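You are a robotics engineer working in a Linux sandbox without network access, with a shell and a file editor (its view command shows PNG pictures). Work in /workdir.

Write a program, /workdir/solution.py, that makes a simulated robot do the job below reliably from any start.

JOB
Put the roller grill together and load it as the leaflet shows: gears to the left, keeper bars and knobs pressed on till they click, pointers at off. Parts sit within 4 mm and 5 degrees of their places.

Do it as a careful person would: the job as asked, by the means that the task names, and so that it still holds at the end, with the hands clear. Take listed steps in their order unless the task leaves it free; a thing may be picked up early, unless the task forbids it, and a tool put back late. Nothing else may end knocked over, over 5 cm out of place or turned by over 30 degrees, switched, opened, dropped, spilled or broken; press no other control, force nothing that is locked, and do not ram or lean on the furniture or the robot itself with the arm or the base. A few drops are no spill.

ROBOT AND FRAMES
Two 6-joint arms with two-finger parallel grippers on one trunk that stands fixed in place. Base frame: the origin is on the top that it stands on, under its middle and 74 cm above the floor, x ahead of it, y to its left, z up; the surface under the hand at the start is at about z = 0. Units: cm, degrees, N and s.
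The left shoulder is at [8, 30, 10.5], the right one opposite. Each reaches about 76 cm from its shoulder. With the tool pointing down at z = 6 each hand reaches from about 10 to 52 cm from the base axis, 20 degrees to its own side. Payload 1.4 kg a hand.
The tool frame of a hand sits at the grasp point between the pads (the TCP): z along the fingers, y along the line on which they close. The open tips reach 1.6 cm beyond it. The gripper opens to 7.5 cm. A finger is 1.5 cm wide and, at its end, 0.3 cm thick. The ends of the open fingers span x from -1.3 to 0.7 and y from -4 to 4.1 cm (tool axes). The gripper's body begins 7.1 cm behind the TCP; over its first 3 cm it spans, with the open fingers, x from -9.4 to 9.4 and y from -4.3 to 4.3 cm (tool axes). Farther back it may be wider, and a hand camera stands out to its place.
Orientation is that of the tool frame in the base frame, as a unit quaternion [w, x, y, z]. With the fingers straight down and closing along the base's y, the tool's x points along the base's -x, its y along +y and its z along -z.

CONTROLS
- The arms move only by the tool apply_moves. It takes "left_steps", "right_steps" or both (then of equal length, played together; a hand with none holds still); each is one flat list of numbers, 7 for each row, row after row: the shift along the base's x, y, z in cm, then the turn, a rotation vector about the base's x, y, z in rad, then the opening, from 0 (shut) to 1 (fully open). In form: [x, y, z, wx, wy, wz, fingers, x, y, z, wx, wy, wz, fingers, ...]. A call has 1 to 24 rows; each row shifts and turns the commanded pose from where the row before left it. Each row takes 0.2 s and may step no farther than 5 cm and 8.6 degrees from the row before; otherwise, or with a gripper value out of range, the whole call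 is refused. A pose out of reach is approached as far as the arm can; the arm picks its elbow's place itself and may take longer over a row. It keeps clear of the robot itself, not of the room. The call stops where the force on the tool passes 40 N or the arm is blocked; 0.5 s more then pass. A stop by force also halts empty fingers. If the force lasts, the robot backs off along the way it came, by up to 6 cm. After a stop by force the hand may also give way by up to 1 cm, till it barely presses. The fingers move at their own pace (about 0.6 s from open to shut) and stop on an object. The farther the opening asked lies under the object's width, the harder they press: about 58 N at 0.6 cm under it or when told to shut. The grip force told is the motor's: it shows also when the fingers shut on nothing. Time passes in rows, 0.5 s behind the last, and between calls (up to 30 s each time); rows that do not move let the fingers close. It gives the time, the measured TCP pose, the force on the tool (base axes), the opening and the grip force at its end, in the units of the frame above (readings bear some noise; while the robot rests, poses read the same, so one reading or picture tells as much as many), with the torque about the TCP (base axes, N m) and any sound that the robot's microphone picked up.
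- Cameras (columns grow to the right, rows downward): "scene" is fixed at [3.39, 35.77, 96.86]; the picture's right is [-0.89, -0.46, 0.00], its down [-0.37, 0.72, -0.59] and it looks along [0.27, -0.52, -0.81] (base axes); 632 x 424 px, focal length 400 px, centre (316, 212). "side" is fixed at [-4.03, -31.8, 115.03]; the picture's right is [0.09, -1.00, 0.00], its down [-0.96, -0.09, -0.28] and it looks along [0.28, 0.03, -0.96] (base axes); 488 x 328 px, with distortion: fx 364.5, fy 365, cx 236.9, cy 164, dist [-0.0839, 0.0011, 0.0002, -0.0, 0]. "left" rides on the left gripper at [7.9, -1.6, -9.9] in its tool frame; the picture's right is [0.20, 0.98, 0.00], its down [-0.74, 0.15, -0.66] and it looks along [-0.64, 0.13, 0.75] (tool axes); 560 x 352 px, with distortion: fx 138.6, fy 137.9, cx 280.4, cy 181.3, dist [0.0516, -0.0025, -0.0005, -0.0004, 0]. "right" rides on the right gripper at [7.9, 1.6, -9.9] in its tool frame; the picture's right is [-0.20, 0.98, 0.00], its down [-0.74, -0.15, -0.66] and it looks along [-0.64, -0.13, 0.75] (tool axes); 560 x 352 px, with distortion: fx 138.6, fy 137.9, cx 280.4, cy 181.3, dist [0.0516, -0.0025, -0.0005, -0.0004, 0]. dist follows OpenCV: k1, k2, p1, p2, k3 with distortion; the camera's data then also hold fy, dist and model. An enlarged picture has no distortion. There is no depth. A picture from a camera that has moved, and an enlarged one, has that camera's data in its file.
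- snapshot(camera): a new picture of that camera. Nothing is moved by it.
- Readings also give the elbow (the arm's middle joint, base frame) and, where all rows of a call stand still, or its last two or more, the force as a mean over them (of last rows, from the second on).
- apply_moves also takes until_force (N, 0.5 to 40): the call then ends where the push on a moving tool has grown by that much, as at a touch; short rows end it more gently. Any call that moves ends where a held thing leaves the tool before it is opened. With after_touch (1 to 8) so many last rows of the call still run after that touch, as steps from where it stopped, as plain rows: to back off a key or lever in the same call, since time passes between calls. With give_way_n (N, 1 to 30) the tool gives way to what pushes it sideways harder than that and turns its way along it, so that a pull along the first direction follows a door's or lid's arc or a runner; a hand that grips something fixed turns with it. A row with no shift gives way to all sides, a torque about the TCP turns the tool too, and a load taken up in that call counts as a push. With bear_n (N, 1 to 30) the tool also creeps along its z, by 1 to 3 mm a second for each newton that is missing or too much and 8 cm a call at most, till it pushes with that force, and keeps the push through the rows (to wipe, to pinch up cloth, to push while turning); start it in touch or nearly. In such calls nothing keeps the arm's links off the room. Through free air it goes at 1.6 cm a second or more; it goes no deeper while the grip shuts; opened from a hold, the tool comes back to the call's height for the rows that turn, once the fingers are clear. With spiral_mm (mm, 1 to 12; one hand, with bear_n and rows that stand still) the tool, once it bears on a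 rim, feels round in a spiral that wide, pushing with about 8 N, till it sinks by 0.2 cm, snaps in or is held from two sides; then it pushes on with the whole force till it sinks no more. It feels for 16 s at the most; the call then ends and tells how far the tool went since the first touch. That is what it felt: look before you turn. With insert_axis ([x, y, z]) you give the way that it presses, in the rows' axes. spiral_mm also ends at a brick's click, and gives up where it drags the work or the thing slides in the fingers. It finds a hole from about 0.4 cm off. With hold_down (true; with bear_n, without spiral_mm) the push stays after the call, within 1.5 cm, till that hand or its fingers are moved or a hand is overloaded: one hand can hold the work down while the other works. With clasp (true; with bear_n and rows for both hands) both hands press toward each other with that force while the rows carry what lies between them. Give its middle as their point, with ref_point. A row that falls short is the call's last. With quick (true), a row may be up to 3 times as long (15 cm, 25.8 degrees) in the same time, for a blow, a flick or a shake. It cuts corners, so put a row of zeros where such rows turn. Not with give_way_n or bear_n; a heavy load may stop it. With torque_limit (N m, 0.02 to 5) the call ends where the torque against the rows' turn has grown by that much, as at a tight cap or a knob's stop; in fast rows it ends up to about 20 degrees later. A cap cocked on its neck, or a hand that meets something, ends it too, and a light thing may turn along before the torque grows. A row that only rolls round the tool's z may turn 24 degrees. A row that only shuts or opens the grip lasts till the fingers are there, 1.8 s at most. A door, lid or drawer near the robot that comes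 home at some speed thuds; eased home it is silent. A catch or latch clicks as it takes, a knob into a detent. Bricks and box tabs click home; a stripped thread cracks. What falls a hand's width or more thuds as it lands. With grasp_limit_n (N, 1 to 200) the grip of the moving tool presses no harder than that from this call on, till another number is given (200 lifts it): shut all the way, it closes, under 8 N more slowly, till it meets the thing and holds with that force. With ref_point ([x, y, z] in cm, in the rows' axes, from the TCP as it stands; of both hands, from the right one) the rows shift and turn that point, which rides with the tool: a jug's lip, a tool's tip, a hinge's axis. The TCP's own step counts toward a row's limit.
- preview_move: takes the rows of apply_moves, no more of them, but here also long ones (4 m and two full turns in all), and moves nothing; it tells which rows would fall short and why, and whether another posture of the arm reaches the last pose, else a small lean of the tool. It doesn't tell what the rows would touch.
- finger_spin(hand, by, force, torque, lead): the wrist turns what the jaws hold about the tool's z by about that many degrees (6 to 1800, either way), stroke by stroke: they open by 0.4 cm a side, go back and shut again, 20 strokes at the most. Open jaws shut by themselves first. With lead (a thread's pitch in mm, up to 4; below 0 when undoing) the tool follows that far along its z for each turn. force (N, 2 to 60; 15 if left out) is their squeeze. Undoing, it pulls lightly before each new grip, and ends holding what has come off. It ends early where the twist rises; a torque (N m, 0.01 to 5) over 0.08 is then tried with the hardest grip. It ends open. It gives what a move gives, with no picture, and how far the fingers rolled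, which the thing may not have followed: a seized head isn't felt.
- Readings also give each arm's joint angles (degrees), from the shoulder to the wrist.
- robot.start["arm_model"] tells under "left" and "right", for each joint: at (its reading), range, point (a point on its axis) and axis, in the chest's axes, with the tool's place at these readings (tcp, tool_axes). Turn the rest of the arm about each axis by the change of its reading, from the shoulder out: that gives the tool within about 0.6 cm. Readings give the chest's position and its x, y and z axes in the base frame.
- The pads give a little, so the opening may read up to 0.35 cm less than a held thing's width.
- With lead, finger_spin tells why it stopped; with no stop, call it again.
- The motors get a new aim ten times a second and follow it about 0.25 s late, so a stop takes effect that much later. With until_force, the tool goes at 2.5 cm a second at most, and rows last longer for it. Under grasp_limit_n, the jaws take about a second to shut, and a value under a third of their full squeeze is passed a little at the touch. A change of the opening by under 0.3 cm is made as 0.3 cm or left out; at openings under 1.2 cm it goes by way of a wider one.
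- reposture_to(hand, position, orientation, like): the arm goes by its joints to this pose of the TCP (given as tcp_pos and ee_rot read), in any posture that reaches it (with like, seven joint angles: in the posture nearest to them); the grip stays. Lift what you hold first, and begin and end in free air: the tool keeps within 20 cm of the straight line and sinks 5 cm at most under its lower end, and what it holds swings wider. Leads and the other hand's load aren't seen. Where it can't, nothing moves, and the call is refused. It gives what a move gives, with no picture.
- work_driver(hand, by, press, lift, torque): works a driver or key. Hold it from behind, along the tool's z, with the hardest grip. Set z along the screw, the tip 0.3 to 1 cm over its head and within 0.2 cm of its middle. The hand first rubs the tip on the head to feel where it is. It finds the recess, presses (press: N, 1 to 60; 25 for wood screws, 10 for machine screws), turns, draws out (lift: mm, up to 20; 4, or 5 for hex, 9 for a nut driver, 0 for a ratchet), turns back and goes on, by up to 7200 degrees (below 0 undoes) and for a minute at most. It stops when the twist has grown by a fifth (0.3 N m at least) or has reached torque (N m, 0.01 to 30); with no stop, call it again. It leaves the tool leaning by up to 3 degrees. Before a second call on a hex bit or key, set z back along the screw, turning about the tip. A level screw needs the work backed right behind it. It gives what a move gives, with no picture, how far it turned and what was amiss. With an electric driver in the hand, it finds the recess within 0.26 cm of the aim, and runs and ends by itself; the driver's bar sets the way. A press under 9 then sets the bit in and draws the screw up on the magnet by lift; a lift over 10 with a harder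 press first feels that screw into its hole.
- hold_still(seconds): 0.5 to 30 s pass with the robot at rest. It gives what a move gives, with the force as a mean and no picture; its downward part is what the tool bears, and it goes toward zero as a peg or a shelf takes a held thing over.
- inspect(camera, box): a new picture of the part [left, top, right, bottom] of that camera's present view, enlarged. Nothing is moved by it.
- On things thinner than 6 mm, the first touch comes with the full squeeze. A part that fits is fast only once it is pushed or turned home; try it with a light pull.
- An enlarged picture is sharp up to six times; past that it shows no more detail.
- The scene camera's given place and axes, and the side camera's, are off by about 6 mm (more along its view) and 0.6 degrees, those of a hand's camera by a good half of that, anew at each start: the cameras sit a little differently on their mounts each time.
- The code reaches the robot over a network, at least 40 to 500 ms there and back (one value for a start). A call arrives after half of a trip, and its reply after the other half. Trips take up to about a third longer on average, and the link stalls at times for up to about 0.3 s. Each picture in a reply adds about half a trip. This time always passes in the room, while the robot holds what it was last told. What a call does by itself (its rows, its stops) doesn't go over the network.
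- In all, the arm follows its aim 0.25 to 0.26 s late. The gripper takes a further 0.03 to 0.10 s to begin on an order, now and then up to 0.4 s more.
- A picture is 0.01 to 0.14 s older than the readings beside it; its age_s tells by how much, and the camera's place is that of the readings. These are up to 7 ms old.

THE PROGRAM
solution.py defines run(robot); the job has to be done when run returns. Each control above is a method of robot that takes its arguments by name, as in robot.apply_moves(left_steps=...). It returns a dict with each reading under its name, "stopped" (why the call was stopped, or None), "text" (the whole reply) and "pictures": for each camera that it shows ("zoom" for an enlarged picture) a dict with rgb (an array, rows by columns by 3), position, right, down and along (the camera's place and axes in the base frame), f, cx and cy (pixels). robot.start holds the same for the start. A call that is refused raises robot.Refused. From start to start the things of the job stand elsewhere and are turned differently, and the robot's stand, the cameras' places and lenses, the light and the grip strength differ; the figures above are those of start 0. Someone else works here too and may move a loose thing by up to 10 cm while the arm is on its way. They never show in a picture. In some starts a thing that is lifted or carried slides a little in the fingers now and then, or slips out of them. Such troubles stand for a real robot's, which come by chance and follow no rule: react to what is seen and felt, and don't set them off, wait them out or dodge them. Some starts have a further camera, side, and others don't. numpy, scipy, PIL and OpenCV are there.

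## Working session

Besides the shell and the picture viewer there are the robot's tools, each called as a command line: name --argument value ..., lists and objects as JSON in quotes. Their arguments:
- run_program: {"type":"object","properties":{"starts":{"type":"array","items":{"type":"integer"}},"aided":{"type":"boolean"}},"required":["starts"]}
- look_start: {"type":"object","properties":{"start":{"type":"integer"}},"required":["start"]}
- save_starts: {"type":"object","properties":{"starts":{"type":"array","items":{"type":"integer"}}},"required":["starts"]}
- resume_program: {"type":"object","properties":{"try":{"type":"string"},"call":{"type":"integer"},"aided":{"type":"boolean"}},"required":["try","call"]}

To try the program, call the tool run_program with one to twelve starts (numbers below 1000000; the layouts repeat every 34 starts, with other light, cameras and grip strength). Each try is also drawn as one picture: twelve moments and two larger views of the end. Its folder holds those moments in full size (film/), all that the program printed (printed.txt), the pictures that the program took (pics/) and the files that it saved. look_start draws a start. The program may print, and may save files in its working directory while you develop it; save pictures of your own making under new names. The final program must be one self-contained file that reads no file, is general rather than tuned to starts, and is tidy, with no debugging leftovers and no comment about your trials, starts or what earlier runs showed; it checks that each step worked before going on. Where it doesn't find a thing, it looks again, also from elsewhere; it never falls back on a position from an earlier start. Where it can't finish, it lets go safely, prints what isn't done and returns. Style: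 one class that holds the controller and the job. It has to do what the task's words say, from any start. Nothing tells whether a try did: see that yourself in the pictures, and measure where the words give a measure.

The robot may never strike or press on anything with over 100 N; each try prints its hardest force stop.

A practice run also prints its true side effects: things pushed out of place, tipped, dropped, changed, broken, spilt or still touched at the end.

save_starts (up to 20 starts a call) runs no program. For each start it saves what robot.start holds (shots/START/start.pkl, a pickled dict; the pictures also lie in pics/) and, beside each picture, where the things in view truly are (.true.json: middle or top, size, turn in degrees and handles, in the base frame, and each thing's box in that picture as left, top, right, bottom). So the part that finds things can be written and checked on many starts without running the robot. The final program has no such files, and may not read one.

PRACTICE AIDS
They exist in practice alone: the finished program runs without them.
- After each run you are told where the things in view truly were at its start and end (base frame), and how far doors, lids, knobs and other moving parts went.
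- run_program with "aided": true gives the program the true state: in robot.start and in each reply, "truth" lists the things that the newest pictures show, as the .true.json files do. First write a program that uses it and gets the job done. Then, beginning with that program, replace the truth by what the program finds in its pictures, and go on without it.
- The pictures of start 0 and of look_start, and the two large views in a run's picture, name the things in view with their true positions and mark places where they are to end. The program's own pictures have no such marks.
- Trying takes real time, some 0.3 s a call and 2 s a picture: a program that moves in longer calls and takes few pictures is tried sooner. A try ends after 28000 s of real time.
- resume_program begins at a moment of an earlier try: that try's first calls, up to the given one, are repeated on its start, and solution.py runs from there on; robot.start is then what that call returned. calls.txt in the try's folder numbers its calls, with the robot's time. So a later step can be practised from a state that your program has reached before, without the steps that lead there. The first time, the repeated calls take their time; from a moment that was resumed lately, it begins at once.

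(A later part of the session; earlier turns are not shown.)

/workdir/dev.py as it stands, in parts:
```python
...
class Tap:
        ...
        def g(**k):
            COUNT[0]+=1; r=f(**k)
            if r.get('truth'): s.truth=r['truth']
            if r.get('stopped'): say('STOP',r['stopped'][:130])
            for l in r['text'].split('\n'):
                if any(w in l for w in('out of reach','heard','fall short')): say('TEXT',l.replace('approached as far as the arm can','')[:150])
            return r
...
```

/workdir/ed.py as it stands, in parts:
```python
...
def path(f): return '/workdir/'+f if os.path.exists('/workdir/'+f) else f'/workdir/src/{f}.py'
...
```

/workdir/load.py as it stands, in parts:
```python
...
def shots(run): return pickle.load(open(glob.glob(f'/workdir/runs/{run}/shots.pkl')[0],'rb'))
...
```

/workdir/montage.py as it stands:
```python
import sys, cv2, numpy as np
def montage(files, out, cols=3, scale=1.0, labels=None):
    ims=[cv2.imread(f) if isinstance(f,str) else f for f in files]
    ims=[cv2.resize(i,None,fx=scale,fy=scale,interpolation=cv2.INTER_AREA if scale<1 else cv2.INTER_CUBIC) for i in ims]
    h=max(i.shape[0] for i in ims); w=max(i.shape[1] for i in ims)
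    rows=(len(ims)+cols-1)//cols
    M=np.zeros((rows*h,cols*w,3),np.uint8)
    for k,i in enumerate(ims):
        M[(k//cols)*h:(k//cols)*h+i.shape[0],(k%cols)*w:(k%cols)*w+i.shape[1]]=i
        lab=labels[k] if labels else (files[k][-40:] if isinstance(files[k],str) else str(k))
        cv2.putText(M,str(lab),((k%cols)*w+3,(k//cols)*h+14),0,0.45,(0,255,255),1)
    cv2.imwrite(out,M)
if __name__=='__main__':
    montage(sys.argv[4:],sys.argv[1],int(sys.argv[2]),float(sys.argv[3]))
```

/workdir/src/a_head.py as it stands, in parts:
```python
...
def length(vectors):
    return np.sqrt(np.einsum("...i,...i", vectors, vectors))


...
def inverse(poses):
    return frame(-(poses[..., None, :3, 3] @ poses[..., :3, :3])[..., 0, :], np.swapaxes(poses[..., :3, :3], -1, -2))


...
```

```bash
cd /workdir && cat src/b_shapes.py
```

```text
# ---------------------------------------------------------------- the things of the job

FLOOR, WALL_TOP, PANEL_TOP, SLOT_FLOOR, PITCH, BAY_MIDDLE = 1.2, 10.0, 10.05, 7.36, 3.6, 3.8
WALLS = (-6.5, 14.1)
FULL_WIDTH = 7.5
SHAFTS = ((-11.0, 5.4), (-11.0, -4.2))


def grill_solids():
    solids = [(box((-14.8, 14.8), (-10.5, 10.5), (0.55, FLOOR)), ANY),
              (rounded((-14.8, -7.2), (-10.5, 10.5), (FLOOR, PANEL_TOP), 0.45), REDDISH),
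              (box((-5.8, 13.4), (9.85, 10.5), (FLOOR, 4.95)), ANY)]
    for middle in WALLS:
        xs = (middle - 0.69, middle + 0.69)
        solids.append((box(xs, (-10.5, 10.5), (FLOOR, SLOT_FLOOR)), ANY))
        for k in range(-3, 3):
            foot = np.clip((k * PITCH + 0.45, (k + 1) * PITCH - 0.45), -10.3, 10.3)
            outer = np.abs(foot) > 10
            foot = np.where(outer, np.sign(foot) * 10.5, foot)
            top = np.where(outer, foot, foot + (0.28, -0.28))
            solids.append((np.vstack([box(xs, foot, (SLOT_FLOOR, WALL_TOP - 0.38)), box(xs, top, (WALL_TOP,))]), ANY))
        solids += [(lathe([(WALL_TOP, 0.3), (10.67, 0.3), (10.92, 0.18)], at=(middle, y, 0), sides=16), ANY) for y in (-9.3, 9.3)]
    for x, y in SHAFTS:
        solids.append((lathe([(PANEL_TOP, 0.28), (11.08, 0.28)], at=(x, y, 0), sides=16), np.negative(REDDISH)))
        tick = box((1.88, 2.37), (-0.06, 0.06), (-0.001, 0.001))
        solids += [(carry(pose((x, y, PANEL_TOP), -Z * (k + 2) * np.pi / 4), tick), (0, 0.7, 0.7)) for k in range(7)]
    return solids


def pan_solids():
    corner = lathe([(-1.2, 0.5), (-1.08, 0.73), (-0.8, 0.9), (0.78, 0.9)])
    body = (box((-8.27, 8.27), (-7.7, 9.5), [0])[:, None] + corner).reshape(-1, 3)
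    return [(body, ANY), (rounded((-2.2, 2.2), (-10.4, -8.6), (-1.15, 1.22), 0.3), DARK)]


def roller_solids():
    return [(lathe([(-8.6, 1.31), (9.15, 1.31), (9.3, 1.16)], 0), ANY), (lathe([(-9.3, 1.52), (-8.6, 1.52)], 0), DARK),
            (lathe([(-10.8, 0.34), (-9.3, 0.34)], 0, sides=16), ANY), (lathe([(9.3, 0.34), (10.8, 0.34)], 0, sides=16), ANY)]


def keeper_solids(roll=0.0):
    holes = [lathe([(z - 0.001, 0.44), (z + 0.001, 0.44)], at=(0, y, 0), sides=16) for y in (-9.3, 9.3) for z in (-0.69, 0.69)]
    return [(carry(spins(Y, roll), points), DARK) for points in [box((-0.8, 0.8), (-10.5, 10.5), (-0.69, 0.69))] + holes]


def knob_solids():
    return [(lathe([(-1, 1.55), (-0.5, 1.55), (0.72, 1.5), (0.84, 1.465), (0.93, 1.375), (0.965, 1.25)]), DARK),
            (box((-0.125, 0.125), (-1.37, -0.17), (0.98, 0.99)), BRIGHT),
            (np.vstack([box((-0.125, 0.125), (-1.63, -radius), [z]) for z, radius in ((-0.84, 1.55), (0.76, 1.5))]), BRIGHT)]


def shows_pointer(knob, eye):
    """Whether a knob's pointer, on its top or at its side, shows well enough from an eye to tell its heading."""
    way = unit(carry(inverse(knob), eye[:3, 3]))
    return way[2] > 0.5 or way[1] < -0.55


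def knob_grasps(pitches, cost, sink):
    """Grasps of a knob; the more they lean, the more it matters that the pointer faces the hand camera."""
    grasps = make_grasps((0, 0, 0), range(0, 360, 15), pitches, [(0, cost)], sink)
    return [(tool, cost + max(tool[1, 0] / length(tool[:2, 0]) + 0.5, 0) * (0.5 + 6 * length(tool[:2, 2]) ** 2)) for tool, cost in grasps]


def bratwurst_solids():
    caps = [(end * (5.6 + 1.1 * np.sin(a)), 1.07 * np.cos(a)) for end in (-1, 1) for a in np.radians([0, 20, 40, 60, 80])]
    return [(lathe(caps, 0), REDDISH)]


def finger_solids(width):
    """The two blades of a gripper that is open by this width, in its tool frame."""
    tip = box((-0.8, 0.7), (0.03, 0.28), (1.45,))
    neck = box((-2.4, 0.7), (0.04, 0.54), (-0.6,))
    root = box((-6.5, 0.7), (0.36, 2.46), (-5.35,))
    return [((np.vstack(piece) + Y * width / 2) * (1, side, 1), DARK) for side in (-1, 1) for piece in ((tip, neck), (neck, root))]


def gripper_solids(width):
    body = [box((-9.4, 0.8), (-width / 2 - 2.7, width / 2 + 2.7), (-7.3, -5.35)), box((-9.4, 0.4), (-5.2, 5.2), (-10, -7.3)),
            lathe([(-22, 3), (-10, 3)], at=(-4.4, 0, 0), sides=8)]
    return finger_solids(width) + [(points, DARK) for points in body]


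def along(axis, half, count):
    return np.linspace(-half, half, count)[:, None] * axis


def make_grasps(centre, yaws, pitches, offsets, sink):
    """Ways to hold a thing near a point, each as (tool pose in its frame, cost).

    The fingers close along y turned by a yaw and lean about that line by a pitch. Their tips reach sink below
    the centre. The offsets, each with its cost, move the grasp towards the hand camera's side.
    """
    grasps = []
    for yaw, pitch, (offset, cost) in itertools.product(np.radians(yaws), np.radians(pitches), offsets):
        tips = carry(spins(Y, np.pi - pitch), [(-0.8, 0, 1.5), (0.7, 0, 1.5), (-0.05, 0, 1.5)])
        shift = (-offset - tips[2, 0] / 2, 0, -sink - tips[:, 2].min())
        grasps.append((pose(centre, yaw * Z) @ pose(shift, (np.pi - pitch) * Y), cost + (pitch / 0.7) ** 2))
    return grasps


def pan_wall_grasps():
    walls = (((-9.05, 0.9, 0), 90), ((9.05, 0.9, 0), 90), ((0, 10.3, 0), 0))
    return [grasp for centre, yaw in walls
            for grasp in make_grasps(centre, (yaw, yaw + 180), (-15, 0, 15, 30), [(0, 2), (4, 3), (-4, 3)], 0.55)]


def make_kind(name, solids, spacing, blocks, grasps=(), makeshifts=(), **more):
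    """A kind of thing. Beside its shape, its grasps and the blocks that stand for it as an obstacle, it has:

    makeshifts: further grasps, which serve only to move it about on the table;
    height, raised, lean: how high its middle lies over the table, how much higher on a stand, and how unevenly;
    flips, round: the turns that leave it the same, and whether any turn about its x axis does;
    turns: the turns that are hard to tell apart from afar; sure: the score of a fit that shows it for sure;
    fallen: its shapes where it has fallen over; toned: whether its tone still tells it apart in a hand; balls: what stands for it there;
    width, gap, play: how wide it is between the fingers, and how much wider they open to take it and to let it go;
    seats, stops: its places in the grill, and the offsets from them at which it is lined up on the way in;
    drop, lead: how far over its seat it is let go, and how far towards the hand camera, from which it drifts away;
    clicks: whether it is pressed home; slack: how far off its seat it may end.
    """
    usual = dict(height=0.0, raised=0.0, lean=0.01, flips=spins(Z, [0]), turns=spins(Z, [0]), round=False, sure=0.73,
                 fallen=[], toned=True, squeeze=200, gap=1.5, play=1.0, seats=[None], drop=0.0, lead=0.0, clicks=False, slack=0.45)
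    every = [*grasps, *makeshifts]
    return Record(name=name, shape=make_shape(solids, spacing), blocks=blocks, grasps=np.array([tool for tool, _ in every]),
                  costs=np.array([cost for _, cost in every]), barred=np.repeat([0, np.inf], [len(grasps), len(makeshifts)]),
                  **{**usual, **more})


PITCHES = (-30, -20, -10, 0, 8, 16, 24, 32, 39, 45)
BOTH_WAYS = spins(Z, [0, np.pi])
GRILL = make_kind(
    "grill", grill_solids(), 0.4,
    [block((-14.8, 14.8), (-10.5, 10.5), (0, FLOOR)), block((-14.8, -5.8), (-10.5, 10.5), (0, WALL_TOP)),
     block((13.4, 14.8), (-10.5, 10.5), (0, WALL_TOP)), block((-5.8, 13.4), (9.85, 10.5), (0, 5)),
     *[block((x, x), (y, y), (WALL_TOP, 10.8), 0.3) for x, y in (*SHAFTS, *itertools.product(WALLS, (-9.3, 9.3)))]])
LEAFLET = make_kind(
    "leaflet", [(box((-21.2, 21.2), (0, 0.1), (0, 30)), BRIGHT)], 1.0,
    [block((-21.2, 21.2), (-0.3, 0.6), (0, 30)), block((-12, 12), (0, 16), (0, 30))])
REST = make_kind(
    "roller rest", [(box((-7.5, 7.5), (-12, 12), (-0.35, 0.35)), WOODEN)], 0.4,
    [block((-7.5, 7.5), (-12, 12), (-0.35, 0.35)), *[block((x - 0.7, x + 0.7), (-11.8, 11.8), (0, 2.45)) for x in (-6, 6)]],
    height=0.35, flips=BOTH_WAYS, sure=0.58)
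BOARD = make_kind(
    "sausage board", [(box((-6, 6), (-9, 9), (-0.3, 0.3)), BRIGHT)], 0.4,
    [block((-6, 6), (-9, 9), (-0.3, 0.3)), *[block((x - 0.5, x + 0.5), (-9, 9), (0, 1.9)) for x in (-4, 4)]],
    height=0.3, flips=BOTH_WAYS, sure=0.58)
PAN = make_kind(
    "drip pan", pan_solids(), 0.4, [block((-9.15, 9.15), (-8.6, 10.4), (-1.2, 0.8)), block((-2.2, 2.2), (-10.4, -8.6), (-1.2, 1.2))],
    make_grasps((0, -9.43, 0), (0, 180), (-10, -5, 0, 5, 10, 20, 30, 40), [(0, 0), (1.2, 0.2), (-1.2, 0.2)], 0.6),
    pan_wall_grasps(), height=1.2, sure=0.75, width=2.0, play=1.6, drop=0.3, lead=0.07, slack=0.28,
    balls=beads(np.vstack([box(np.linspace(-8.2, 8.2, 5), np.linspace(-7.6, 9.4, 5), [-0.2]), [(0, -9.5, 0)]]), 0.95),
    seats=pose([(BAY_MIDDLE, -0.93, FLOOR + 1.2)]), stops=[(0, -1.2, 9), (0, -1.2, 4.5), (0, -1.2, 0.7), (0, 0, 0.15)])
ROLLER = make_kind(
    "roller", roller_solids(), 0.3, [block((-8.2, 8.4), (0, 0), (0, 0), 1.31)],
    make_grasps((0, 0, 0), (0, 180), PITCHES, [(2, 0), (3.5, 0.6), (0, 1.5)], 0.85),
    make_grasps((0, 0, 0), (0, 180), PITCHES[3:], [(6, 4), (-6, 4)], 0.85),
    height=1.4, raised=1.3, turns=BOTH_WAYS, round=True, sure=0.68, width=2.6, play=0.6,
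    balls=np.vstack([beads(along(X, 7.9, 9), 1.31), beads(along(X, 10.5, 2), 0.35)]),
    seats=pose([(BAY_MIDDLE, k * PITCH, 7.7) for k in (2, 1, 0, -1, -2)]), stops=[(0, 0, 4.15)])
KEEPER = make_kind(
    "keeper bar", keeper_solids(), 0.3, [block((-0.8, 0.8), (-10.5, 10.5), (-0.7, 0.7))],
    make_grasps((0, 0, 0), (90, -90), PITCHES, [(2, 0), (4, 0.8), (0, 1.5)], 0.35),
    make_grasps((0, 0, 0), (90, -90), PITCHES[3:], [(7, 4), (-7, 4)], 0.35),
    height=0.7, flips=BOTH_WAYS, sure=0.74, width=1.6, clicks=True, fallen=[make_shape(keeper_solids(np.pi / 2))],
    balls=beads(along(Y, 9.9, 13), 0.7), seats=pose([(x, 0, WALL_TOP + 0.7) for x in WALLS]), stops=[(0, 0, 1.35)])
TIPPING = 52 * DEGREE
KEEPER_ON_EDGE = make_kind(
    KEEPER.name, keeper_solids(np.pi / 2 - TIPPING), 0.3, KEEPER.blocks, height=1.05, width=1.38, gap=0.4, drop=-0.5, balls=KEEPER.balls)
KNOB = make_kind(
    "knob", knob_solids(), 0.15, [block((0, 0), (0, 0), (-0.6, -0.4), 1.57)],
    knob_grasps(PITCHES[2:], 0, 0.5),
    [(tool @ spins(X, roll * DEGREE), cost) for roll in (-20, -10, 10, 20) for tool, cost in knob_grasps(PITCHES[-2:], 4, 0.4)],
    height=1.0, turns=spins(Z, np.radians(range(0, 360, 20))), sure=0.7, toned=False, width=3.1, clicks=True,
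    balls=beads(box((-0.4, 0.4), (-0.4, 0.4), [0]), 1.0), seats=pose([(x, y, PANEL_TOP + 0.96) for x, y in SHAFTS]),
    stops=[(0, 0, 1.25)])
BRATWURST = make_kind(
    "bratwurst", bratwurst_solids(), 0.3, [block((-5.6, 5.6), (0, 0), (0, 0), 1.1)],
    make_grasps((0, 0, 0), (0, 180), PITCHES, [(0, 0), (1.5, 0.8), (-1.5, 1), (3, 4), (-3, 4)], 0.55),
    height=1.1, raised=1.0, lean=0.05, flips=BOTH_WAYS, round=True, sure=0.77, toned=False, squeeze=4,
    width=2.2, gap=0.9, play=0.8, drop=0.35, lead=0.07, slack=0.26,
    balls=beads(along(X, 5.6, 7), 1.1), seats=pose([(BAY_MIDDLE, k * PITCH, 9.3) for k in (1.5, 0.5, -0.5, -1.5)]), stops=[(0, 0, 1)])
PARTS = [PAN, ROLLER, KEEPER, KNOB, BRATWURST]
STANDS = [REST, BOARD]
RACKS = [(ROLLER, along(Y, 9.6, 5)), (BRATWURST, along(Y, 6.6, 4))]
FINGERS = make_kind("fingers", finger_solids(FULL_WIDTH), 0.3, [])
FEET = [block((2, 10), (y - 10, y + 10), (0, 2)) for y in (-30, 30)]
ROOM = [block((75, 99), (-200, 200), (0, 200)), block((-3, -3), (0, 0), (0, 60), 6), block((0, 0), (0, 0), (0, 9), 5.7)]
CELLS = box(range(4, 68, 4), range(-80, 81, 4), [0])


def make_thing(kind, place, score=1.0):
    """A thing in the room, with the score of its latest sighting. Once it is in the grill, seat is its pose there."""
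    return Record(kind=kind, pose=place, score=score, seat=None)


def bounds(kind, place, margin):
    """The corners of a box around a thing, with a margin at its sides."""
    return carry(place, kind.shape.corners + np.sign(kind.shape.corners) * (margin, margin, min(margin, 1)))


def gap_between(thing, other):
    """How far the middle line of a thing keeps from another thing."""
    return distance(carry(inverse(other.pose) @ thing.pose, thing.kind.balls[:, :3]), other.kind.blocks).min()


def overlap(first, second):
    """Whether two things would fill the same space."""
    if any(thing.kind.name in (REST.name, BOARD.name) for thing in (first, second)):
        return False
    return min(gap_between(first, second), gap_between(second, first)) < 0.6


def offset(kind, place, goal):
    """The shift and the turn by which a thing misses a goal, as far as they make a difference."""
    return min((twist(inverse(goal) @ place @ flip) * (1, 1, 1, not kind.round, 1, 1) for flip in kind.flips),
               key=lambda numbers: abs(numbers[5]))


def flattened(place):
    return pose(place[:3, 3], heading(place) * Z)


def levelled(kind, place):
    """The pose without a round thing's idle turn about its own axis, or without a flat thing's slight, unreal tilt."""
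    if kind.round:
        side = unit(np.cross(Z, place[:3, 0]))
        return frame(place[:3, 3], np.c_[place[:3, 0], side, np.cross(place[:3, 0], side)])
    return flattened(place) if place[2, 2] > np.cos(2.5 * DEGREE) else place


def alike(kind):
    """The turns that leave a thing looking the same."""
    return (kind.flips[:, None] @ spins(X, np.radians(range(-60, 61, 10) if kind.round else [0]))).reshape(-1, 4, 4)
```

```bash
cd /workdir && cat src/c_vision.py src/d_arm.py
```

```text
# ---------------------------------------------------------------- fitting shapes to pictures

SECTOR = 15 * DEGREE


def camera_pose(picture):
    axes = np.transpose([picture["right"], picture["down"], picture["along"]])
    return frame(picture["position"], Rotation.from_matrix(axes).as_matrix())


def make_view(picture, eye):
    """An undistorted picture that was taken from the pose eye."""
    colours = picture["rgb"].astype(np.float32) + 25
    return Record(eye=eye, f=picture["f"], centre=np.array([picture["cx"], picture["cy"]]) - 0.5, colours=colours, screens=[],
                  blurred=functools.cache(lambda width: cv2.GaussianBlur(colours, (0, 0), width)))


def project(view, points):
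    """The pixels of points in the camera's frame."""
    return view.centre + view.f * points[..., :2] / np.maximum(points[..., 2:], 1e-3)


def sample(image, pixels):
    pixels = pixels.astype(np.float32)
    return cv2.remap(image, pixels[..., 0], pixels[..., 1], cv2.INTER_LINEAR, borderMode=cv2.BORDER_REPLICATE)


def spread(shift, tilt, rise=None, swing=None):
    """The covariance of a pose with these standard deviations; along and about z they may differ."""
    return np.diag([shift, shift, shift if rise is None else rise, tilt, tilt, tilt if swing is None else swing]) ** 2


def spread_from(source, doubt):
    """The covariance that a doubt about the frame source amounts to in its parent frame."""
    lever = np.cross(np.eye(3), source[:3, 3]) @ source[:3, :3]
    passing = np.block([[source[:3, :3], lever], [np.zeros((3, 3)), source[:3, :3]]])
    return passing @ doubt @ passing.T


def in_sight(view, points, screens):
    """Which of these points lie in the picture and behind none of the screens (shape, pose, growth)."""
    local = carry(inverse(view.eye), points)
    pixels = project(view, local)
    result = (local[:, 2] > 1.5) & (pixels > 3).all(1) & (pixels < np.subtract(view.colours.shape[1::-1], 4)).all(1)
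    for shape, place, grow in screens:
        back = inverse(place)
        result[result] = ~hidden(shape, carry(back, view.eye[:3, 3]), carry(back, points[result]), grow)
    return result


def outline(shape, eye, most):
    """Up to so many of the shape's edge samples that show from an eye in its frame.

    Edges of a rare direction or tone tell the most, so they get more weight.
    """
    rays = eye - shape.points
    first, second = (rays * shape.first).sum(1) > 0, (rays * shape.second).sum(1) > 0
    rim = first != second
    chosen = np.flatnonzero(rim | (first & second & ((shape.first * shape.second).sum(1) < 0.75)))
    stride = int(len(chosen) / most) + 1
    chosen = chosen[::stride]
    chosen = chosen[~hidden(shape, eye, shape.points[chosen])]
    steps, tones = shape.steps[chosen] * stride, shape.tones[chosen] * rim[chosen, None]
    groups = np.abs(steps).argmax(1) + 3 * tones.any(1)
    return Record(points=shape.points[chosen], steps=steps, tones=tones, outward=shape.first[chosen] + shape.second[chosen],
                  rarity=(np.bincount(groups, length(steps))[groups] + 2) ** -0.5)


def seen_outline(view, shape, place, screens, most):
    """The part of a shape's outline that the view shows, with its share of the whole."""
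    line = outline(shape, carry(inverse(place), view.eye[:3, 3]), most)
    shown = in_sight(view, carry(place, line.points), [*view.screens, *screens])
    return Record(share=shown.sum() / max(len(shown), 1), **{name: values[shown] for name, values in vars(line).items()})


def find_edges(view, line, place, blur):
    """The picture's edges across each sample of an outline, and how a small move of the shape shifts the samples."""
    local = inverse(view.eye) @ place
    points = carry(local, line.points)
    pixels = project(view, points)
    along = 10 * (project(view, carry(local, line.points + line.steps / 10)) - pixels)
    across = unit(along) @ [[0, 1], [-1, 0]]
    across[((project(view, carry(local, line.points + line.outward / 50)) - pixels) * across).sum(1) < 0] *= -1
    stride = max(1, round(blur / 1.5) / 2)
    offsets = stride * np.arange(-int(3 * blur / stride) - 3, int(3 * blur / stride) + 4)
    image = view.blurred(0.7 * stride)
    aside = unit(along) * np.clip(length(along) / 3, 0.5, 2.5)[:, None]
    profiles = sum(sample(image, (pixels + k * aside)[:, None] + across[:, None] * offsets[:, None]) for k in (-1, 0, 1))
    change = (profiles[:, :-2] - profiles[:, 2:]) / ndimage.uniform_filter1d(profiles.mean(2), 7, axis=1)[:, 1:-1, None]
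    strength = np.where(line.tones.any(1)[:, None], np.maximum((change * line.tones[:, None]).sum(2), 0), length(change))
    before, here, after = strength[:, :-2], strength[:, 1:-1], strength[:, 2:]
    peaks = (here > before) & (here >= after)
    pull = (view.f / points[:, 2:] * np.c_[across, -(across * points[:, :2]).sum(1) / points[:, 2]]) @ local[:3, :3]
    return Record(offsets=offsets[2:-2] + peaks * stride / 2 * (before - after) / np.minimum(before - 2 * here + after, -1e-9),
                  weights=peaks * here ** 2 / (here ** 2 + 0.08 ** 2) * (0.3 + 0.7 * here / (here.max(1, keepdims=True) + 1e-9)),
                  sizes=np.minimum(length(along) / 4 / stride, 1), slopes=np.c_[pull, np.cross(line.points, pull)])


def fit(view, shape, guess, doubt, screens=(), start=None):
    """Moves a shape from a guessed pose, which has this covariance, until its outline lies on the picture's edges.

    The score is the share of the visible outline that has found an edge.
    """
    place, prior = guess if start is None else start, np.linalg.inv(doubt)
    lever = length(shape.corners).max() / 2
    slack = np.sqrt(np.diag(doubt)[:3].max() + lever ** 2 * np.diag(doubt)[3:].max())
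    blur = np.clip(view.f * slack / length(guess[:3, 3] - view.eye[:3, 3]), 2, 20)
    blurs = np.geomspace(blur, 1, int(2 * np.log(blur)) + 2)
    for count, blur in enumerate(blurs):
        if count == 0 or count == len(blurs) - 2:
            line = seen_outline(view, shape, place, screens, 400 if blur > 2 else 1500)
        if len(line.points) < 10:
            return Record(shape=shape, pose=guess, doubt=doubt, score=0.0, share=0.0)
        edges = find_edges(view, line, place, blur)
        strayed, step = twist(inverse(guess) @ place), np.zeros(6)
        for _ in range(6):
            near = edges.weights * np.exp(-0.5 * ((edges.offsets - (edges.slopes @ step)[:, None]) / blur) ** 2)
            found = near.sum(1) / (near.sum(1) + 0.15)
            trusted = edges.slopes.T * found * edges.sizes / (2 * blur) ** 2
            knowledge = trusted @ edges.slopes + prior
            step = np.linalg.solve(knowledge, trusted @ ((near * edges.offsets).sum(1) / (near.sum(1) + 1e-9)) - prior @ strayed)
        place = place @ untwist(step)
    score = np.average(found, weights=edges.sizes * line.rarity)
    return Record(shape=shape, pose=place, doubt=np.linalg.inv(knowledge), score=score, share=line.share)


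def best_of(fits):
    return max(fits, key=lambda found: found.score)


def edge_maps(view, middle, span, scale):
    """The view laid onto the level plane around a point, as a function that gives its edges of a tone and direction."""
    steps = (np.arange(int(span * scale) + 1) - span * scale / 2) / scale
    points = middle + np.dstack([*np.meshgrid(steps, steps), np.zeros((len(steps),) * 2)])
    pixels = project(view, carry(inverse(view.eye), points))
    blur = 0.5 * view.f / length(middle - view.eye[:3, 3]) / scale
    image = sample(view.blurred(blur), pixels)
    shown = in_sight(view, points[::3, ::3].reshape(-1, 3), view.screens).reshape(points[::3, ::3].shape[:2])
    shown = cv2.resize(shown.astype(np.float32), image.shape[:2])
    slopes = [cv2.Sobel(image, -1, *order) / 4 / cv2.blur(image.mean(2), (5, 5))[..., None] for order in ((1, 0), (0, 1))]
    total = length(slopes[0]) ** 2 + length(slopes[1]) ** 2 + 1e-9

    @functools.cache
    def edges(tone, direction):
        change = -np.cos(direction * SECTOR) * slopes[0] - np.sin(direction * SECTOR) * slopes[1]
        strength = np.maximum(change @ tone, 0) if any(tone) else length(change)
        result = shown * strength ** 2 / (strength ** 2 + 0.12 ** 2) * (length(change) ** 2 / total) ** 4
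        return cv2.GaussianBlur(cv2.dilate(result.astype(np.float32), np.ones((3, 3))), (0, 0), 0.8)

    return edges


def propose(view, kind, middle, reach):
    """Level poses at a point's height and near it, the likeliest first, at which the view has edges like a thing's outline."""
    size, top = length(kind.shape.corners[:, :2]).max(), kind.shape.corners[:, 2].max()
    scale, level, eye = min(4, 40 / size), middle + max(top - 1.5, 0) * Z, view.eye[:3, 3]
    border, side = int((size + 3) * scale), int(2 * reach * scale)
    edges = edge_maps(view, level, (side + 2 * border) / scale, scale)
    yaws = np.linspace(0, 2 * np.pi / len(kind.flips), int(10 * size / len(kind.flips)), endpoint=False)
    scores = np.zeros((len(yaws), side, side), np.float32)
    for score, place in zip(scores, pose(middle, yaws[:, None] * Z)):
        line = outline(kind.shape, carry(inverse(place), eye), 70 * max(top, 2))
        rays = carry(place, np.array([line.points, line.points + line.steps, line.points + line.outward / 50])) - eye
        here, onward, outward = (eye + rays * (level[2] - eye[2]) / rays[..., 2:] - level) @ (1, 1j, 0)
        across = 1j * (onward - here) * np.sign(((outward - here) / (onward - here)).imag)
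        weights = abs(across) * line.rarity * (line.points[:, 2] > top - 3.1) * (abs(here) * scale < border)
        corners = np.round(border + np.c_[here.real, here.imag] * scale).astype(int)
        directions = np.round(np.angle(across) / SECTOR).astype(int) % round(2 * np.pi / SECTOR)
        for weight, (column, row), direction, tone in zip(*(item.tolist() for item in (weights / weights.sum(), corners, directions, line.tones))):
            if weight:
                score += weight * edges(tuple(tone), direction)[row:row + side, column:column + side]
    window = (len(yaws) // 3, int(3 * scale), int(3 * scale))
    peaks = np.argwhere((scores > 0.22) & (scores == ndimage.maximum_filter(scores, window, mode=("wrap", "nearest", "nearest"))))
    peaks = peaks[np.argsort(-scores[tuple(peaks.T)])]
    return pose(middle + (peaks[:, ::-1] - side / 2) * (1, 1, 0) / scale, yaws[peaks[:, :1]] * Z)


def spot_grill(view):
    """The two rough poses of the grill that go with the biggest red patch over the table, its control box."""
    xs, ys = np.meshgrid(np.arange(8, 62, 0.5), np.arange(-50, 50, 0.5))
    points = np.dstack([xs, ys, np.full(xs.shape, 8.5)])
    colours = np.log(sample(view.colours, project(view, carry(inverse(view.eye), points))))
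    shown = in_sight(view, points.reshape(-1, 3), []).reshape(xs.shape)
    red, green, blue = np.moveaxis(colours - np.median(colours[shown], axis=0), -1, 0)
    patches = ndimage.label(ndimage.binary_opening(shown & (red - green > 0.25) & (red - green > 2.5 * (green - blue)), iterations=2))[0]
    sizes = np.bincount(patches.ravel(), patches.ravel() > 0)
    if sizes.max() < 250:
        return []
    centre, sides, angle = cv2.minAreaRect(points[patches == sizes.argmax(), :2].astype(np.float32))
    return [pose((*centre, 0), np.radians(angle + 90 * (sides[0] > sides[1]) + flip) * Z) @ pose(11 * X) for flip in (0, 180)]


# ---------------------------------------------------------------- the arms

JOINTS = [0, 1, 3, 4, 5, 6]
STRAIGHT_AHEAD = np.array([0, 0, 90, 0, 90, 0]) * DEGREE
FRICTION = np.array([0.45, 1.3, 1.0, 1.2, 1.2, 0.9]) * DEGREE
LAGS = np.radians([[-0.4, -1.6, -1.2, -1.45, -1.05, -0.9], [0.4, 1.0, 0.9, 1.15, 1.05, 0.9]])
STIFFNESS = np.array([80, 80, 80, 10, 10, 10])
FINGER_BEADS = 48
ARM_DOUBT = spread(0.07, 0.003)
VIEW_DOUBT = spread(0.2, 0.006)
ARM_ERRORS = np.r_[np.array([1, 0.7, 0.7, 3, 2, 2]) * DEGREE, 0.3, 0.3, 0.4, [0.4 * DEGREE] * 3, 1, 1, 0.2]
GRIP_DOUBT = np.diag([0.4, 0.12, 0.3, 0.015, 0.05, 0.02]) ** 2


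def make_arm(start, name):
    """An arm's model, with its angles counted from the posture that holds the hand straight ahead."""
    model = start["arm_model"][name]
    chest = frame(start["chest position"], np.transpose(start["chest axes"]))
    tool = chest @ frame(model["tcp"], Rotation.from_matrix(np.transpose(model["tool_axes"])).as_matrix())
    arm = Record(name=name, points=carry(chest, model["point"])[JOINTS], offsets=np.zeros(6), shift=np.zeros(3),
                 axes=unit(np.array(model["axis"])[JOINTS] @ chest[:3, :3].T))
    moves = links(arm, STRAIGHT_AHEAD - np.radians(model["at"])[JOINTS])
    arm.points = np.array([carry(move, point) for move, point in zip(moves, arm.points)])
    arm.signs = np.sign([(move[:3, :3] @ axis).sum() for move, axis in zip(moves, arm.axes)])
    arm.axes = np.array([Z, Y, Y, Y, Z, X])
    arm.tool = moves[5] @ tool
    arm.wrist = np.r_[arm.points[4, :2], arm.points[5, 2]]
    arm.limits = np.sort((np.radians(model["range"])[JOINTS] - STRAIGHT_AHEAD[:, None]) * arm.signs[:, None]).T
    arm.limits[0, 2] = -58 * DEGREE
    arm.parked = arm.arrival = np.array([np.sign(arm.points[0, 1]) * 65, -8, 0, 65, 0, 0]) * DEGREE
    arm.mount = arm.given_mount = inverse(tool) @ camera_pose(start["pictures"][name])
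    arm.lags, arm.opening, arm.load, arm.views = LAGS, FULL_WIDTH, None, []
    return arm


def links(arm, angles):
    """How each of the six links has moved at these joint angles."""
    turns = turn(angles[..., None] * arm.axes)
    hinges = frame(arm.points - (turns @ arm.points[..., None])[..., 0], turns)
    hinges[..., 0, :3, 3] += arm.shift
    return list(itertools.accumulate(np.moveaxis(hinges, -3, 0), np.matmul))


def tool_at(arm, angles):
    return links(arm, angles)[5] @ arm.tool


def angles_for(arm, tools):
    """The joint angles for tool poses, and how far they keep from the joints' ends (negative: out of reach)."""
    moves = tools @ inverse(arm.tool)
    wrist = carry(moves, arm.wrist) - arm.points[0] - arm.shift
    swing = np.arctan2(wrist[..., 1], wrist[..., 0])
    rest = turn(-swing[..., None] * Z) @ moves[..., :3, :3]
    pitch = np.arctan2(-rest[..., 2, 0], rest[..., 0, 0])
    shoulder, upper, fore, hand = np.diff(np.vstack([arm.points[:4], arm.wrist]), axis=0) @ (1, 0, -1j)
    span = length(wrist[..., :2]) - 1j * wrist[..., 2] - shoulder - hand * np.exp(1j * pitch)
    cosine = (abs(span) ** 2 - abs(upper) ** 2 - abs(fore) ** 2) / (2 * abs(upper * fore))
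    elbow = np.arccos(np.clip(cosine, -1, 1)) - np.angle(fore / upper)
    lean = np.angle(span / (upper + fore * np.exp(1j * elbow)))
    angles = np.stack([swing, lean, elbow, pitch - lean - elbow, np.arcsin(np.clip(rest[..., 1, 0], -1, 1)),
                       np.arctan2(-rest[..., 1, 2], rest[..., 1, 1])], axis=-1)
    return angles, room(arm, angles)


def room(arm, angles):
    """How far the joints keep from their ends. The elbow's room counts half, as an outstretched arm is unsteady."""
    readings = angles - arm.offsets
    return np.minimum((readings - arm.limits[0]) * (1, 1, 0.5, 1, 1, 1), arm.limits[1] - readings).min(-1)


def strain(arm, angles):
    """The friction of each joint as a share of its usual one; that of the shoulder grows with the reach."""
    reach = length(carry(links(arm, angles)[2], arm.points[3])[:2] - arm.points[0, :2])
    return np.r_[1, 0.15 + reach / 32, np.ones(4)]


def hand_beads(arm, width):
    """The fingers, the gripper's body and its camera as balls in the tool frame."""
    levels = [(1.45, -0.8, 0.28, 3), (0.8, -1.3, 0.36, 3), (0.1, -1.85, 0.45, 3), (-0.6, -2.4, 0.54, 3),
              (-1.7, -3.35, 1.0, 4), (-2.9, -4.4, 1.47, 4), (-4.1, -5.4, 1.95, 4)]
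    blade = np.vstack([box(np.linspace(back, 0.7, count), [width / 2 + thick], [z]) for z, back, thick, count in levels])
    body = [box(np.linspace(-8.2, -0.4, 4), np.linspace(-half, half, 4), [z]) for half, z in ((width / 2 + 1.5, -6.5), (4, -8.6))]
    camera = carry(arm.mount, -1.8 * Z)
    return np.vstack([beads(blade), beads(blade * (1, -1, 1)), beads(np.vstack(body), 1.3), beads([camera], 2.6),
                      beads(np.linspace(camera, (-4.4, 0, -13), 5)[1:-1], 1.2), beads([(-4.4, 0, -13)], 3.6)])


def link_beads(arm, moves):
    """Upper arm, forearm and wrist as balls, for links that have moved like this."""
    upper, fore = np.linspace(*arm.points[1:3], 6)[1:], np.linspace(*arm.points[2:4], 6)[1:]
    return np.concatenate([carry(moves[1], upper), carry(moves[2], fore), carry(moves[3], [arm.wrist, arm.wrist + 6.5 * Z])], axis=-2), 4.5


def arm_blocks(arm):
    """An arm as an obstacle: its foot, its upper arm and the rest, each as (link, blocks)."""
    foot, shoulder, elbow, wrist = arm.points[:4]
    return [(0, [block(*np.transpose([foot - 6 * Z, foot + 4 * Z]), 5.9)]), (1, [block(*np.transpose([shoulder, elbow]), 5.3)]),
            (2, [block(*np.transpose([elbow, wrist]), 4.5)]),
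            (5, [block(*np.transpose([arm.wrist + (0, -5, -12), arm.wrist + (17, 5, 4)]), 2)])]


def backed_off(tools, rise, upright=False):
    """Tool poses that are raised by so much: upright, or else drawn up and a little back in the plane of the fingers."""
    return pose(rise * (Z if upright else unit(Z - tools[..., 2:3, 1] * tools[..., :3, 1] - 0.6 * tools[..., :3, 2]))) @ tools


def leaned_back(arm, angles, rise):
    """The joint angles after the shoulder alone has raised the hand by so much."""
    return angles - np.eye(6)[1] * rise / max(length(tool_at(arm, angles)[:2, 3] - arm.points[0, :2]), 20)


def rows_through(arm, aims):
    """The rows of apply_moves that lead an arm's command on through these joint readings."""
    tools = tool_at(arm, np.vstack([arm.aim, aims]))
    return np.c_[np.diff(tools[:, :3, 3], axis=0), twist(tools[1:] @ inverse(tools[:-1]))[:, 3:], np.full(len(aims), arm.opening / FULL_WIDTH)]


def eased(rows):
    """Shares of a way that begin and end gently, where the longest step is about 1 / rows of it."""
    count = int(1.5 * rows) + 2
    return (1 - np.cos(np.arange(1, count + 1) * np.pi / count)) / 2
```

```bash
cd /workdir && cat dev.py x0.py replay.py t85.py
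```

```text
# ================= development only
import pickle, time, traceback
np.set_printoptions(precision=2,suppress=True,linewidth=190)
LOG=open('log.txt','w'); T0=time.process_time(); SHOTS=[]; DRIVES=[]; COUNT=[0]
NAMES={'roller grill':GRILL,'drip pan':PAN,'steel roller':ROLLER,'keeper bar':KEEPER,'dial knob':KNOB,'bratwurst':BRATWURST}
ALL=(*NAMES.values(),LEAFLET,FINGERS,REST,BOARD)
def fmt(a):
    if isinstance(a,np.ndarray): return '['+' '.join(f'{x:.2f}'.rstrip('0').rstrip('.') for x in a.ravel())+']'
    return f'{a:.2f}' if isinstance(a,float) else str(a)
def say(*a): print(f'[{COUNT[0]}]',*map(fmt,a),file=LOG,flush=True)
def brief(T): t=twist(T); return np.r_[t[:3],np.degrees(t[3:]).round(1)]
def deg(t): return np.r_[t[:3],np.degrees(t[3:]).round(1)]
def xyz(T): return np.r_[T[:3,3].round(1),round(np.degrees(heading(T)))]
def name_of(shape): return next((q.name for q in ALL for s in [q.shape,*q.fallen] if s.corners is shape.corners),None)
def true_pose(t):
    c=np.array(t['centre'],float)
    if t['name']=='roller grill': c[2]=0
    return pose(c,Z*np.radians(t['yaw']))
class Tap:
    def __init__(s,r): s.r=r; s.start=r.start; s.Refused=r.Refused; s.truth=r.start.get('truth')
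    def __getattr__(s,n):
        f=getattr(s.r,n)
        def g(**k):
            COUNT[0]+=1; r=f(**k)
            if r.get('truth'): s.truth=r['truth']
            if r.get('stopped'): say('STOP',r['stopped'][:130])
            for l in r['text'].split('\n'):
                if any(w in l for w in('out of reach','heard','fall short')): say('TEXT',l.replace('approached as far as the arm can','')[:150])
            return r
        return g
class Dev(GrillBuilder):
    gauge=np.eye(4); quiet=False
    def attempt(self,step,*a):
        ok=super().attempt(step,*a)
        if not ok: say('SETBACK in',step.__name__,':',self.trouble,'@',' '.join(f.name for f in traceback.extract_tb(self.trouble.__traceback__)[2:] if f.name not in('require','attempt'))[:90])
        return ok
    def calibrate(self):
        super().calibrate()
        for o in self.state[:30].reshape(2,15): say('cal',np.degrees(o[:6]),o[6:9],o[12:])
        say('GRILL',xyz(self.grill.pose))
        if self.robot.truth:
            g=[t for t in self.robot.truth if t['name']=='roller grill']
            if g: self.gauge=self.grill.pose@inverse(true_pose(g[0])); say('gauge',brief(self.gauge))
    def picture(self,arm,points):
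        v=super().picture(arm,points); v.id=len(SHOTS); v.call=COUNT[0]
        SHOTS.append(dict(png=cv2.imencode('.png',(v.colours-25).astype(np.uint8))[1],eye=v.eye,f=v.f,centre=v.centre,hand=arm.hand,width=arm.width,arm=arm.name,angles=arm.angles,readings=arm.readings,offsets=arm.offsets,mount=arm.mount,gauge=self.gauge,truth=self.robot.truth,fits=[],tag='',call=COUNT[0],things=[(t.kind.name,t.pose,t.seat) for t in self.things]))
        return v
    def best_fit(self,view,shape,guess,doubt,screens,*a,**k):
        r=super().best_fit(view,shape,guess,doubt,screens,*a,**k); name=name_of(shape)
        if not self.quiet or r.score>0.66:
            SHOTS[view.id]['fits'].append(dict(name=name,guess=guess,doubt=doubt,pose=r.pose,score=r.score,share=r.share,screens=[(name_of(s),p,g) for s,p,g in screens]))
        if not self.quiet: say(f' v{view.id} {name[:6]} {r.score:.2f}/{r.share:.2f}',brief(inverse(guess)@r.pose))
        return r
    def seek_astray(self,kind,spot):
        self.quiet=True
        try: super().seek_astray(kind,spot); [s.update(tag='astray',spot=spot,kind=kind.name) for s in SHOTS[-3:]]; say(f'astray v{len(SHOTS)-1}',spot.round(),*[f'{fmt(brief(t.pose))}{t.score:.2f}' for t in self.loose(kind)])
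        finally: self.quiet=False
    def survey(self,spot,reach,kinds):
        self.quiet=True
        try: super().survey(spot,reach,kinds); SHOTS[-1].update(tag='survey',spot=spot); say(f'survey v{len(SHOTS)-1}',spot.round(),'missing',[self.missing(k) for k in PARTS+STANDS])
        finally: self.quiet=False
    def search(self,*a,**k):
        super().search(*a,**k); say('FOUND',*[f'{t.kind.name[:4]}{fmt(xyz(t.pose))}{t.score:.2f}' for t in self.loose(*PARTS,*STANDS)])
    def sight_loose(self,arm,thing,first):
        self.quiet=first; before=thing.pose
        try: super().sight_loose(arm,thing,first)
        finally:
            self.quiet=False
            if first: say(f' v{len(SHOTS)-1} first',[round(float(f['score']),2) for f in SHOTS[-1]['fits']][-9:],brief(inverse(before)@thing.pose))
    def find_grill(self):
        before=self.grill.pose; super().find_grill(); say('GRILL moved',brief(inverse(before)@self.grill.pose))
    def plan(self,things,seat):
        p=super().plan(things,seat); say('PLAN',p.thing.kind.name,p.arm.name,float(p.totals.min()),xyz(p.thing.pose),*(() if p.spot is None else ('relay',xyz(p.spot)))); return p
    def steer(self,arm,grip,goal,tol,tries):
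        n=COUNT[0]; super().steer(arm,grip,goal,tol,tries); say(f'  steer {COUNT[0]-n}/{tol}',brief(inverse(goal)@arm.hand@grip),'z',arm.hand[2,3],'F',np.round(self.reply[arm.name+'_contact_force']),'lag',np.degrees(arm.aim-arm.readings).round(1),*(('q',np.degrees(arm.readings).round()) if COUNT[0]-n==tries else ()))
    def drive(self,arm,path):
        q0,a0,l0=arm.readings,arm.aim,arm.lags.copy(); super().drive(arm,path)
        DRIVES.append(np.r_[COUNT[0],arm is self.arms[1],bool(arm.load),len(path),q0,a0,path[-1]-arm.offsets,arm.readings,arm.aim,path[max(len(path)-3,0)]-arm.offsets,l0.ravel()])
    def bear(self,arm,point,force):
        ok=super().bear(arm,point,force); say('  bear',force,ok,'z',arm.hand[2,3],'F',np.round(self.reply[arm.name+'_contact_force'])); return ok
    def set_fingers(self,arm,o,force=200):
        super().set_fingers(arm,o,force); say('  fingers',float(o),'->',arm.width,self.reply[arm.name+'_grip_force'])
    def sight_seat(self,arm,seat,first=False):
        e=super().sight_seat(arm,seat,first); say(' seat',deg(e)); return e
    def sight_placed(self,arm,thing,seat):
        super().sight_placed(arm,thing,seat); say('CHECK',thing.kind.name,deg(offset(thing.kind,thing.pose,self.grill.pose@seat)))
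    def settle(self,arm):
        q=arm.readings; super().settle(arm); say('SETTLE',np.degrees(arm.readings-q),self.reply['text'][:80].replace('\n','|'))
    def allowed(self,arm,curve):
        ok=super().allowed(arm,curve)
        if not ok: say('NOTALLOWED')
        return ok
    def review(self,kind):
        say('REVIEW',kind.name); super().review(kind); say('REVIEWED',len(self.vacant(kind)))
    def mount(self,arm,seat):
        say('MOUNT'); return super().mount(arm,seat)
def run(robot):
    c=Dev(Tap(robot))
    import cProfile; prof=cProfile.Profile()
    try: prof.runcall(c.work)
    except Exception: say(traceback.format_exc()); print('CRASH')
    finally:
        prof.dump_stats('prof.out'); np.save('drives.npy',DRIVES); pickle.dump(SHOTS,open('shots.pkl','wb')); say('END',c.reply['time'],'cpu',time.process_time()-T0)

from mock import *
from load import shots,view_of,brief
ALLK={k.name:k for k in (*PARTS,*STANDS,GRILL,LEAFLET)}
def replay(run,i,held=None):
    S=shots(run); s=S[i]; n=int(run.split('start')[1])
    c=GrillBuilder(Record(start=pickle.load(open(f'/workdir/shots/{n%34}/start.pkl','rb')))); c.unseen=[]
    c.things=[Record(kind=ALLK[n],pose=p,seat=seat,score=0.8) for n,p,seat in s['things']]; c.grill=c.things[0]
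    leaf=[t for t in c.things if t.kind is LEAFLET]
    if leaf: c.table=block((-6,74),leaf[0].pose[1,3]+np.array((-50,50)),(-50,50))
    for a in c.arms:
        last=[t for t in S[:i+1 or None] if t['arm']==a.name][-1]
        a.offsets,a.mount=last['offsets'],last['mount']; a.shift=last['hand'][:3,3]-tool_at(a,last['angles'])[:3,3]
        a.angles=last['angles'] if last is s else a.parked; a.hand=tool_at(a,a.angles); a.width=a.opening=last['width']
    arm=[a for a in c.arms if a.name==s['arm']][0]
    if held:
        t=min(c.loose(held),key=lambda t:length(t.pose[:3,3]-arm.hand[:3,3])); t.grip=t.ideal=inverse(arm.hand)@t.pose; arm.load=t; arm.opening=0; t.origin=t.pose
    return c,arm,s
from replay import *
np.set_printoptions(precision=2,suppress=True,linewidth=190)
def one(run,i,verbose=True):
    c,arm,s=replay(run,i); n=int(run.split('start')[1])%34; v=view_of(s); v.screens+=c.screens(*c.loose(*PARTS,*STANDS))
    tr=truth(n); G=c.grill.pose@inverse(true_pose(tr['roller grill'][0])); T=[G@true_pose(t) for t in tr['steel roller']]
    kind=ROLLER; guesses=propose(v,kind,s['spot']+(kind.height+kind.raised/2)*Z,26); out=[]
    for t in T:
        if np.abs(t[:2,3]-s['spot'][:2]).max()>26: continue
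        f=c.fit_lying(v,kind,t,0.35,0.3)
        if f.share<0.3: continue
        near=[(k,g) for k,g in enumerate(guesses) if length((inverse(t)@g)[:2,3]*(0.5,1))<1.3 and abs((inverse(t)@g)[1,0])<0.15]
        o=f'true {f.score:.2f}/{f.share:.2f}'
        for k,g in near[:2]:
            r=c.fit_lying(v,kind,g,0.35,0.2+kind.raised/2); o+=f" #{k}{'' if (inverse(t)@g)[0,0]>0 else 'flip'} {r.score:.2f}/{r.share:.2f} dz{r.pose[2,3]-t[2,3]:.1f}"
        out.append(o)
    print(run[-3:],i,len(guesses),' | '.join(out))
if __name__=='__main__':
  for a in sys.argv[1:]:
    r,k=a.split(':')
    for i in k.split(','): one(r,int(i))
```

```bash
cd /workdir && cat load.py | head -40; cat > t86.py <<'E'
from replay import *
import glob,os
np.set_printoptions(precision=2,suppress=True,linewidth=190)
for d in sorted(glob.glob('runs/05[034]_*')+glob.glob('runs/04[03]_*')):
    run=os.path.basename(d)
    try: S=shots(run)
    except Exception: continue
    seq=[]
    for i,s in enumerate(S):
        if s['tag']: continue
        F=[f for f in s['fits'] if f['name'] in('roller','keeper bar','drip pan','bratwurst','knob') and length(f['guess'][:3,3]-s['hand'][:3,3])<(13 if f['name']=='drip pan' else 5) and s['width']<{'roller':2.8,'keeper bar':1.8,'drip pan':2.3,'bratwurst':2.4,'knob':3.3}[f['name']]]
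        if F: seq.append((i,s,F))
    for k,(i,s,F) in enumerate(seq):
        if len(F)<2: continue
        b=F[0]
        for f in F[1:]:
            if f['score']>max(b['score']+0.05,0.55) and f['share']>0.2:
                sh=(inverse(b['pose'])@f['pose'])[:3,3]
                if length(sh)>0.35:
                    nx=[f"{G[0]['score']:.2f}" for _,_,G in seq[k+1:k+4] if G[0]['name']==f['name']]
                    pv=[f"{max(g['score'] for g in G):.2f}" for _,_,G in seq[max(k-1,0):k] if G[0]['name']==f['name']]
                    print(run[1:3],run[-3:],i,f['name'][:4],f"{b['score']:.2f}->{f['score']:.2f}",sh,'prev',*pv,'next',*nx)
                b=f
E
python t86.py | tail -60
```

```text
import os; os.environ["OMP_NUM_THREADS"]=os.environ["OPENBLAS_NUM_THREADS"]="1"
import pickle,glob,time,sys
for _f in ('a_head','b_shapes','c_vision','d_arm'): exec(open(f'/workdir/src/{_f}.py').read())
from montage import montage
np.set_printoptions(precision=2,suppress=True,linewidth=190)
KINDS={k.name:k.shape for k in (GRILL,LEAFLET,PAN,ROLLER,KEEPER,KNOB,BRATWURST)}; KINDS.update({k.name:k.shape for k in (FINGERS,REST,BOARD)})
def shots(run): return pickle.load(open(glob.glob(f'/workdir/runs/{run}/shots.pkl')[0],'rb'))
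def view_of(s):
    v=make_view(dict(f=s['f'],cx=s['centre'][0]+.5,cy=s['centre'][1]+.5,rgb=cv2.imdecode(s['png'],1)),s['eye'])
    v.screens=[(make_shape(gripper_solids(s['width']),20),s['hand'],0.25)]; return v
def brief(T): t=twist(T); return np.r_[t[:3],np.degrees(t[3:])]
def overlay(view,shape,place,screens=(),im=None,col=(0,255,0),z=1):
    if im is None: im=cv2.resize(np.ascontiguousarray((view.colours-25).astype(np.uint8)[:,:,::-1]),None,fx=z,fy=z,interpolation=cv2.INTER_CUBIC)
    l=seen_outline(view,shape,place,screens,700)
    for u in ((project(view,carry(inverse(view.eye)@place,l.points))+0.5)*z).astype(int): im[u[1],u[0]:u[0]+1+(z>1)]=col
    return im
def true_pose(t):
    c=np.array(t['centre'],float)
    if t['name']=='roller grill': c[2]=0
    return pose(c,Z*np.radians(t['yaw']))
40 t48 25 drip 0.50->0.82 [ 0.04 -0.   -0.64] prev 0.83 next 0.82 0.82 0.82
40 t49 91 keep 0.65->0.71 [-0.16 -0.08  0.63] prev 0.69 next 0.69 0.79 0.72
40 t53 49 roll 0.49->0.76 [ 0.6   0.04 -0.06] prev 0.63 next 0.69 0.66 0.68
40 t65 59 drip 0.62->0.77 [-0.01  0.09 -0.63] prev 0.78 next 0.79 0.79 0.79
43 354 99 keep 0.60->0.66 [0.07 0.37 0.26] prev 0.64 next 0.63 0.67 0.67
43 367 50 roll 0.70->0.79 [ 0.26  0.23 -0.16] prev 0.69 next 0.78 0.76 0.67
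43 369 64 roll 0.57->0.70 [ 0.02 -0.01 -0.4 ] prev 0.65 next 0.67 0.66 0.73
43 369 127 knob 0.60->0.71 [-0.33  0.21 -0.1 ] prev 0.66 next 0.68 0.71 0.69
50 379 131 knob 0.42->0.84 [ 0.21 -0.15  0.5 ] prev 0.79 next 0.80 0.79 0.82
50 381 39 drip 0.64->0.80 [ 0.13  0.05 -0.39] prev 0.82 next 0.81 0.81 0.80
50 381 66 roll 0.74->0.80 [-0.66 -0.   -0.  ] prev 0.72 next 0.64 0.75 0.65
50 381 67 roll 0.64->0.69 [ 0.71  0.02 -0.06] prev 0.80 next 0.75 0.65 0.66
50 381 73 roll 0.66->0.71 [-0.02 -0.2   0.5 ] prev 0.70 next 0.74 0.75 0.64
50 394 87 keep 0.68->0.73 [-0.23 -0.04  0.73] prev 0.72 next 0.74 0.71 0.73
50 396 53 roll 0.60->0.69 [ 0.42 -0.06  0.26] prev 0.61 next 0.61 0.68 0.66
53 397 105 keep 0.68->0.74 [-0.22 -0.07  0.71] prev 0.77 next 0.72 0.73 0.77
53 398 52 roll 0.52->0.75 [ 0.75  0.03 -0.06] prev 0.65 next 0.66 0.66 0.67
53 399 85 keep 0.69->0.79 [-0.21 -0.1   0.59] prev 0.73 next 0.73 0.78 0.77
53 406 31 drip 0.62->0.81 [ 0.06 -0.14 -1.08] prev 0.83 next 0.83 0.82 0.82
54 418 94 roll 0.62->0.67 [ 0.   -0.31  0.93] prev 0.72 next 0.71 0.73
54 423 58 drip 0.62->0.81 [ 0.   -0.18 -0.59] prev 0.83 next 0.83 0.82 0.82
```

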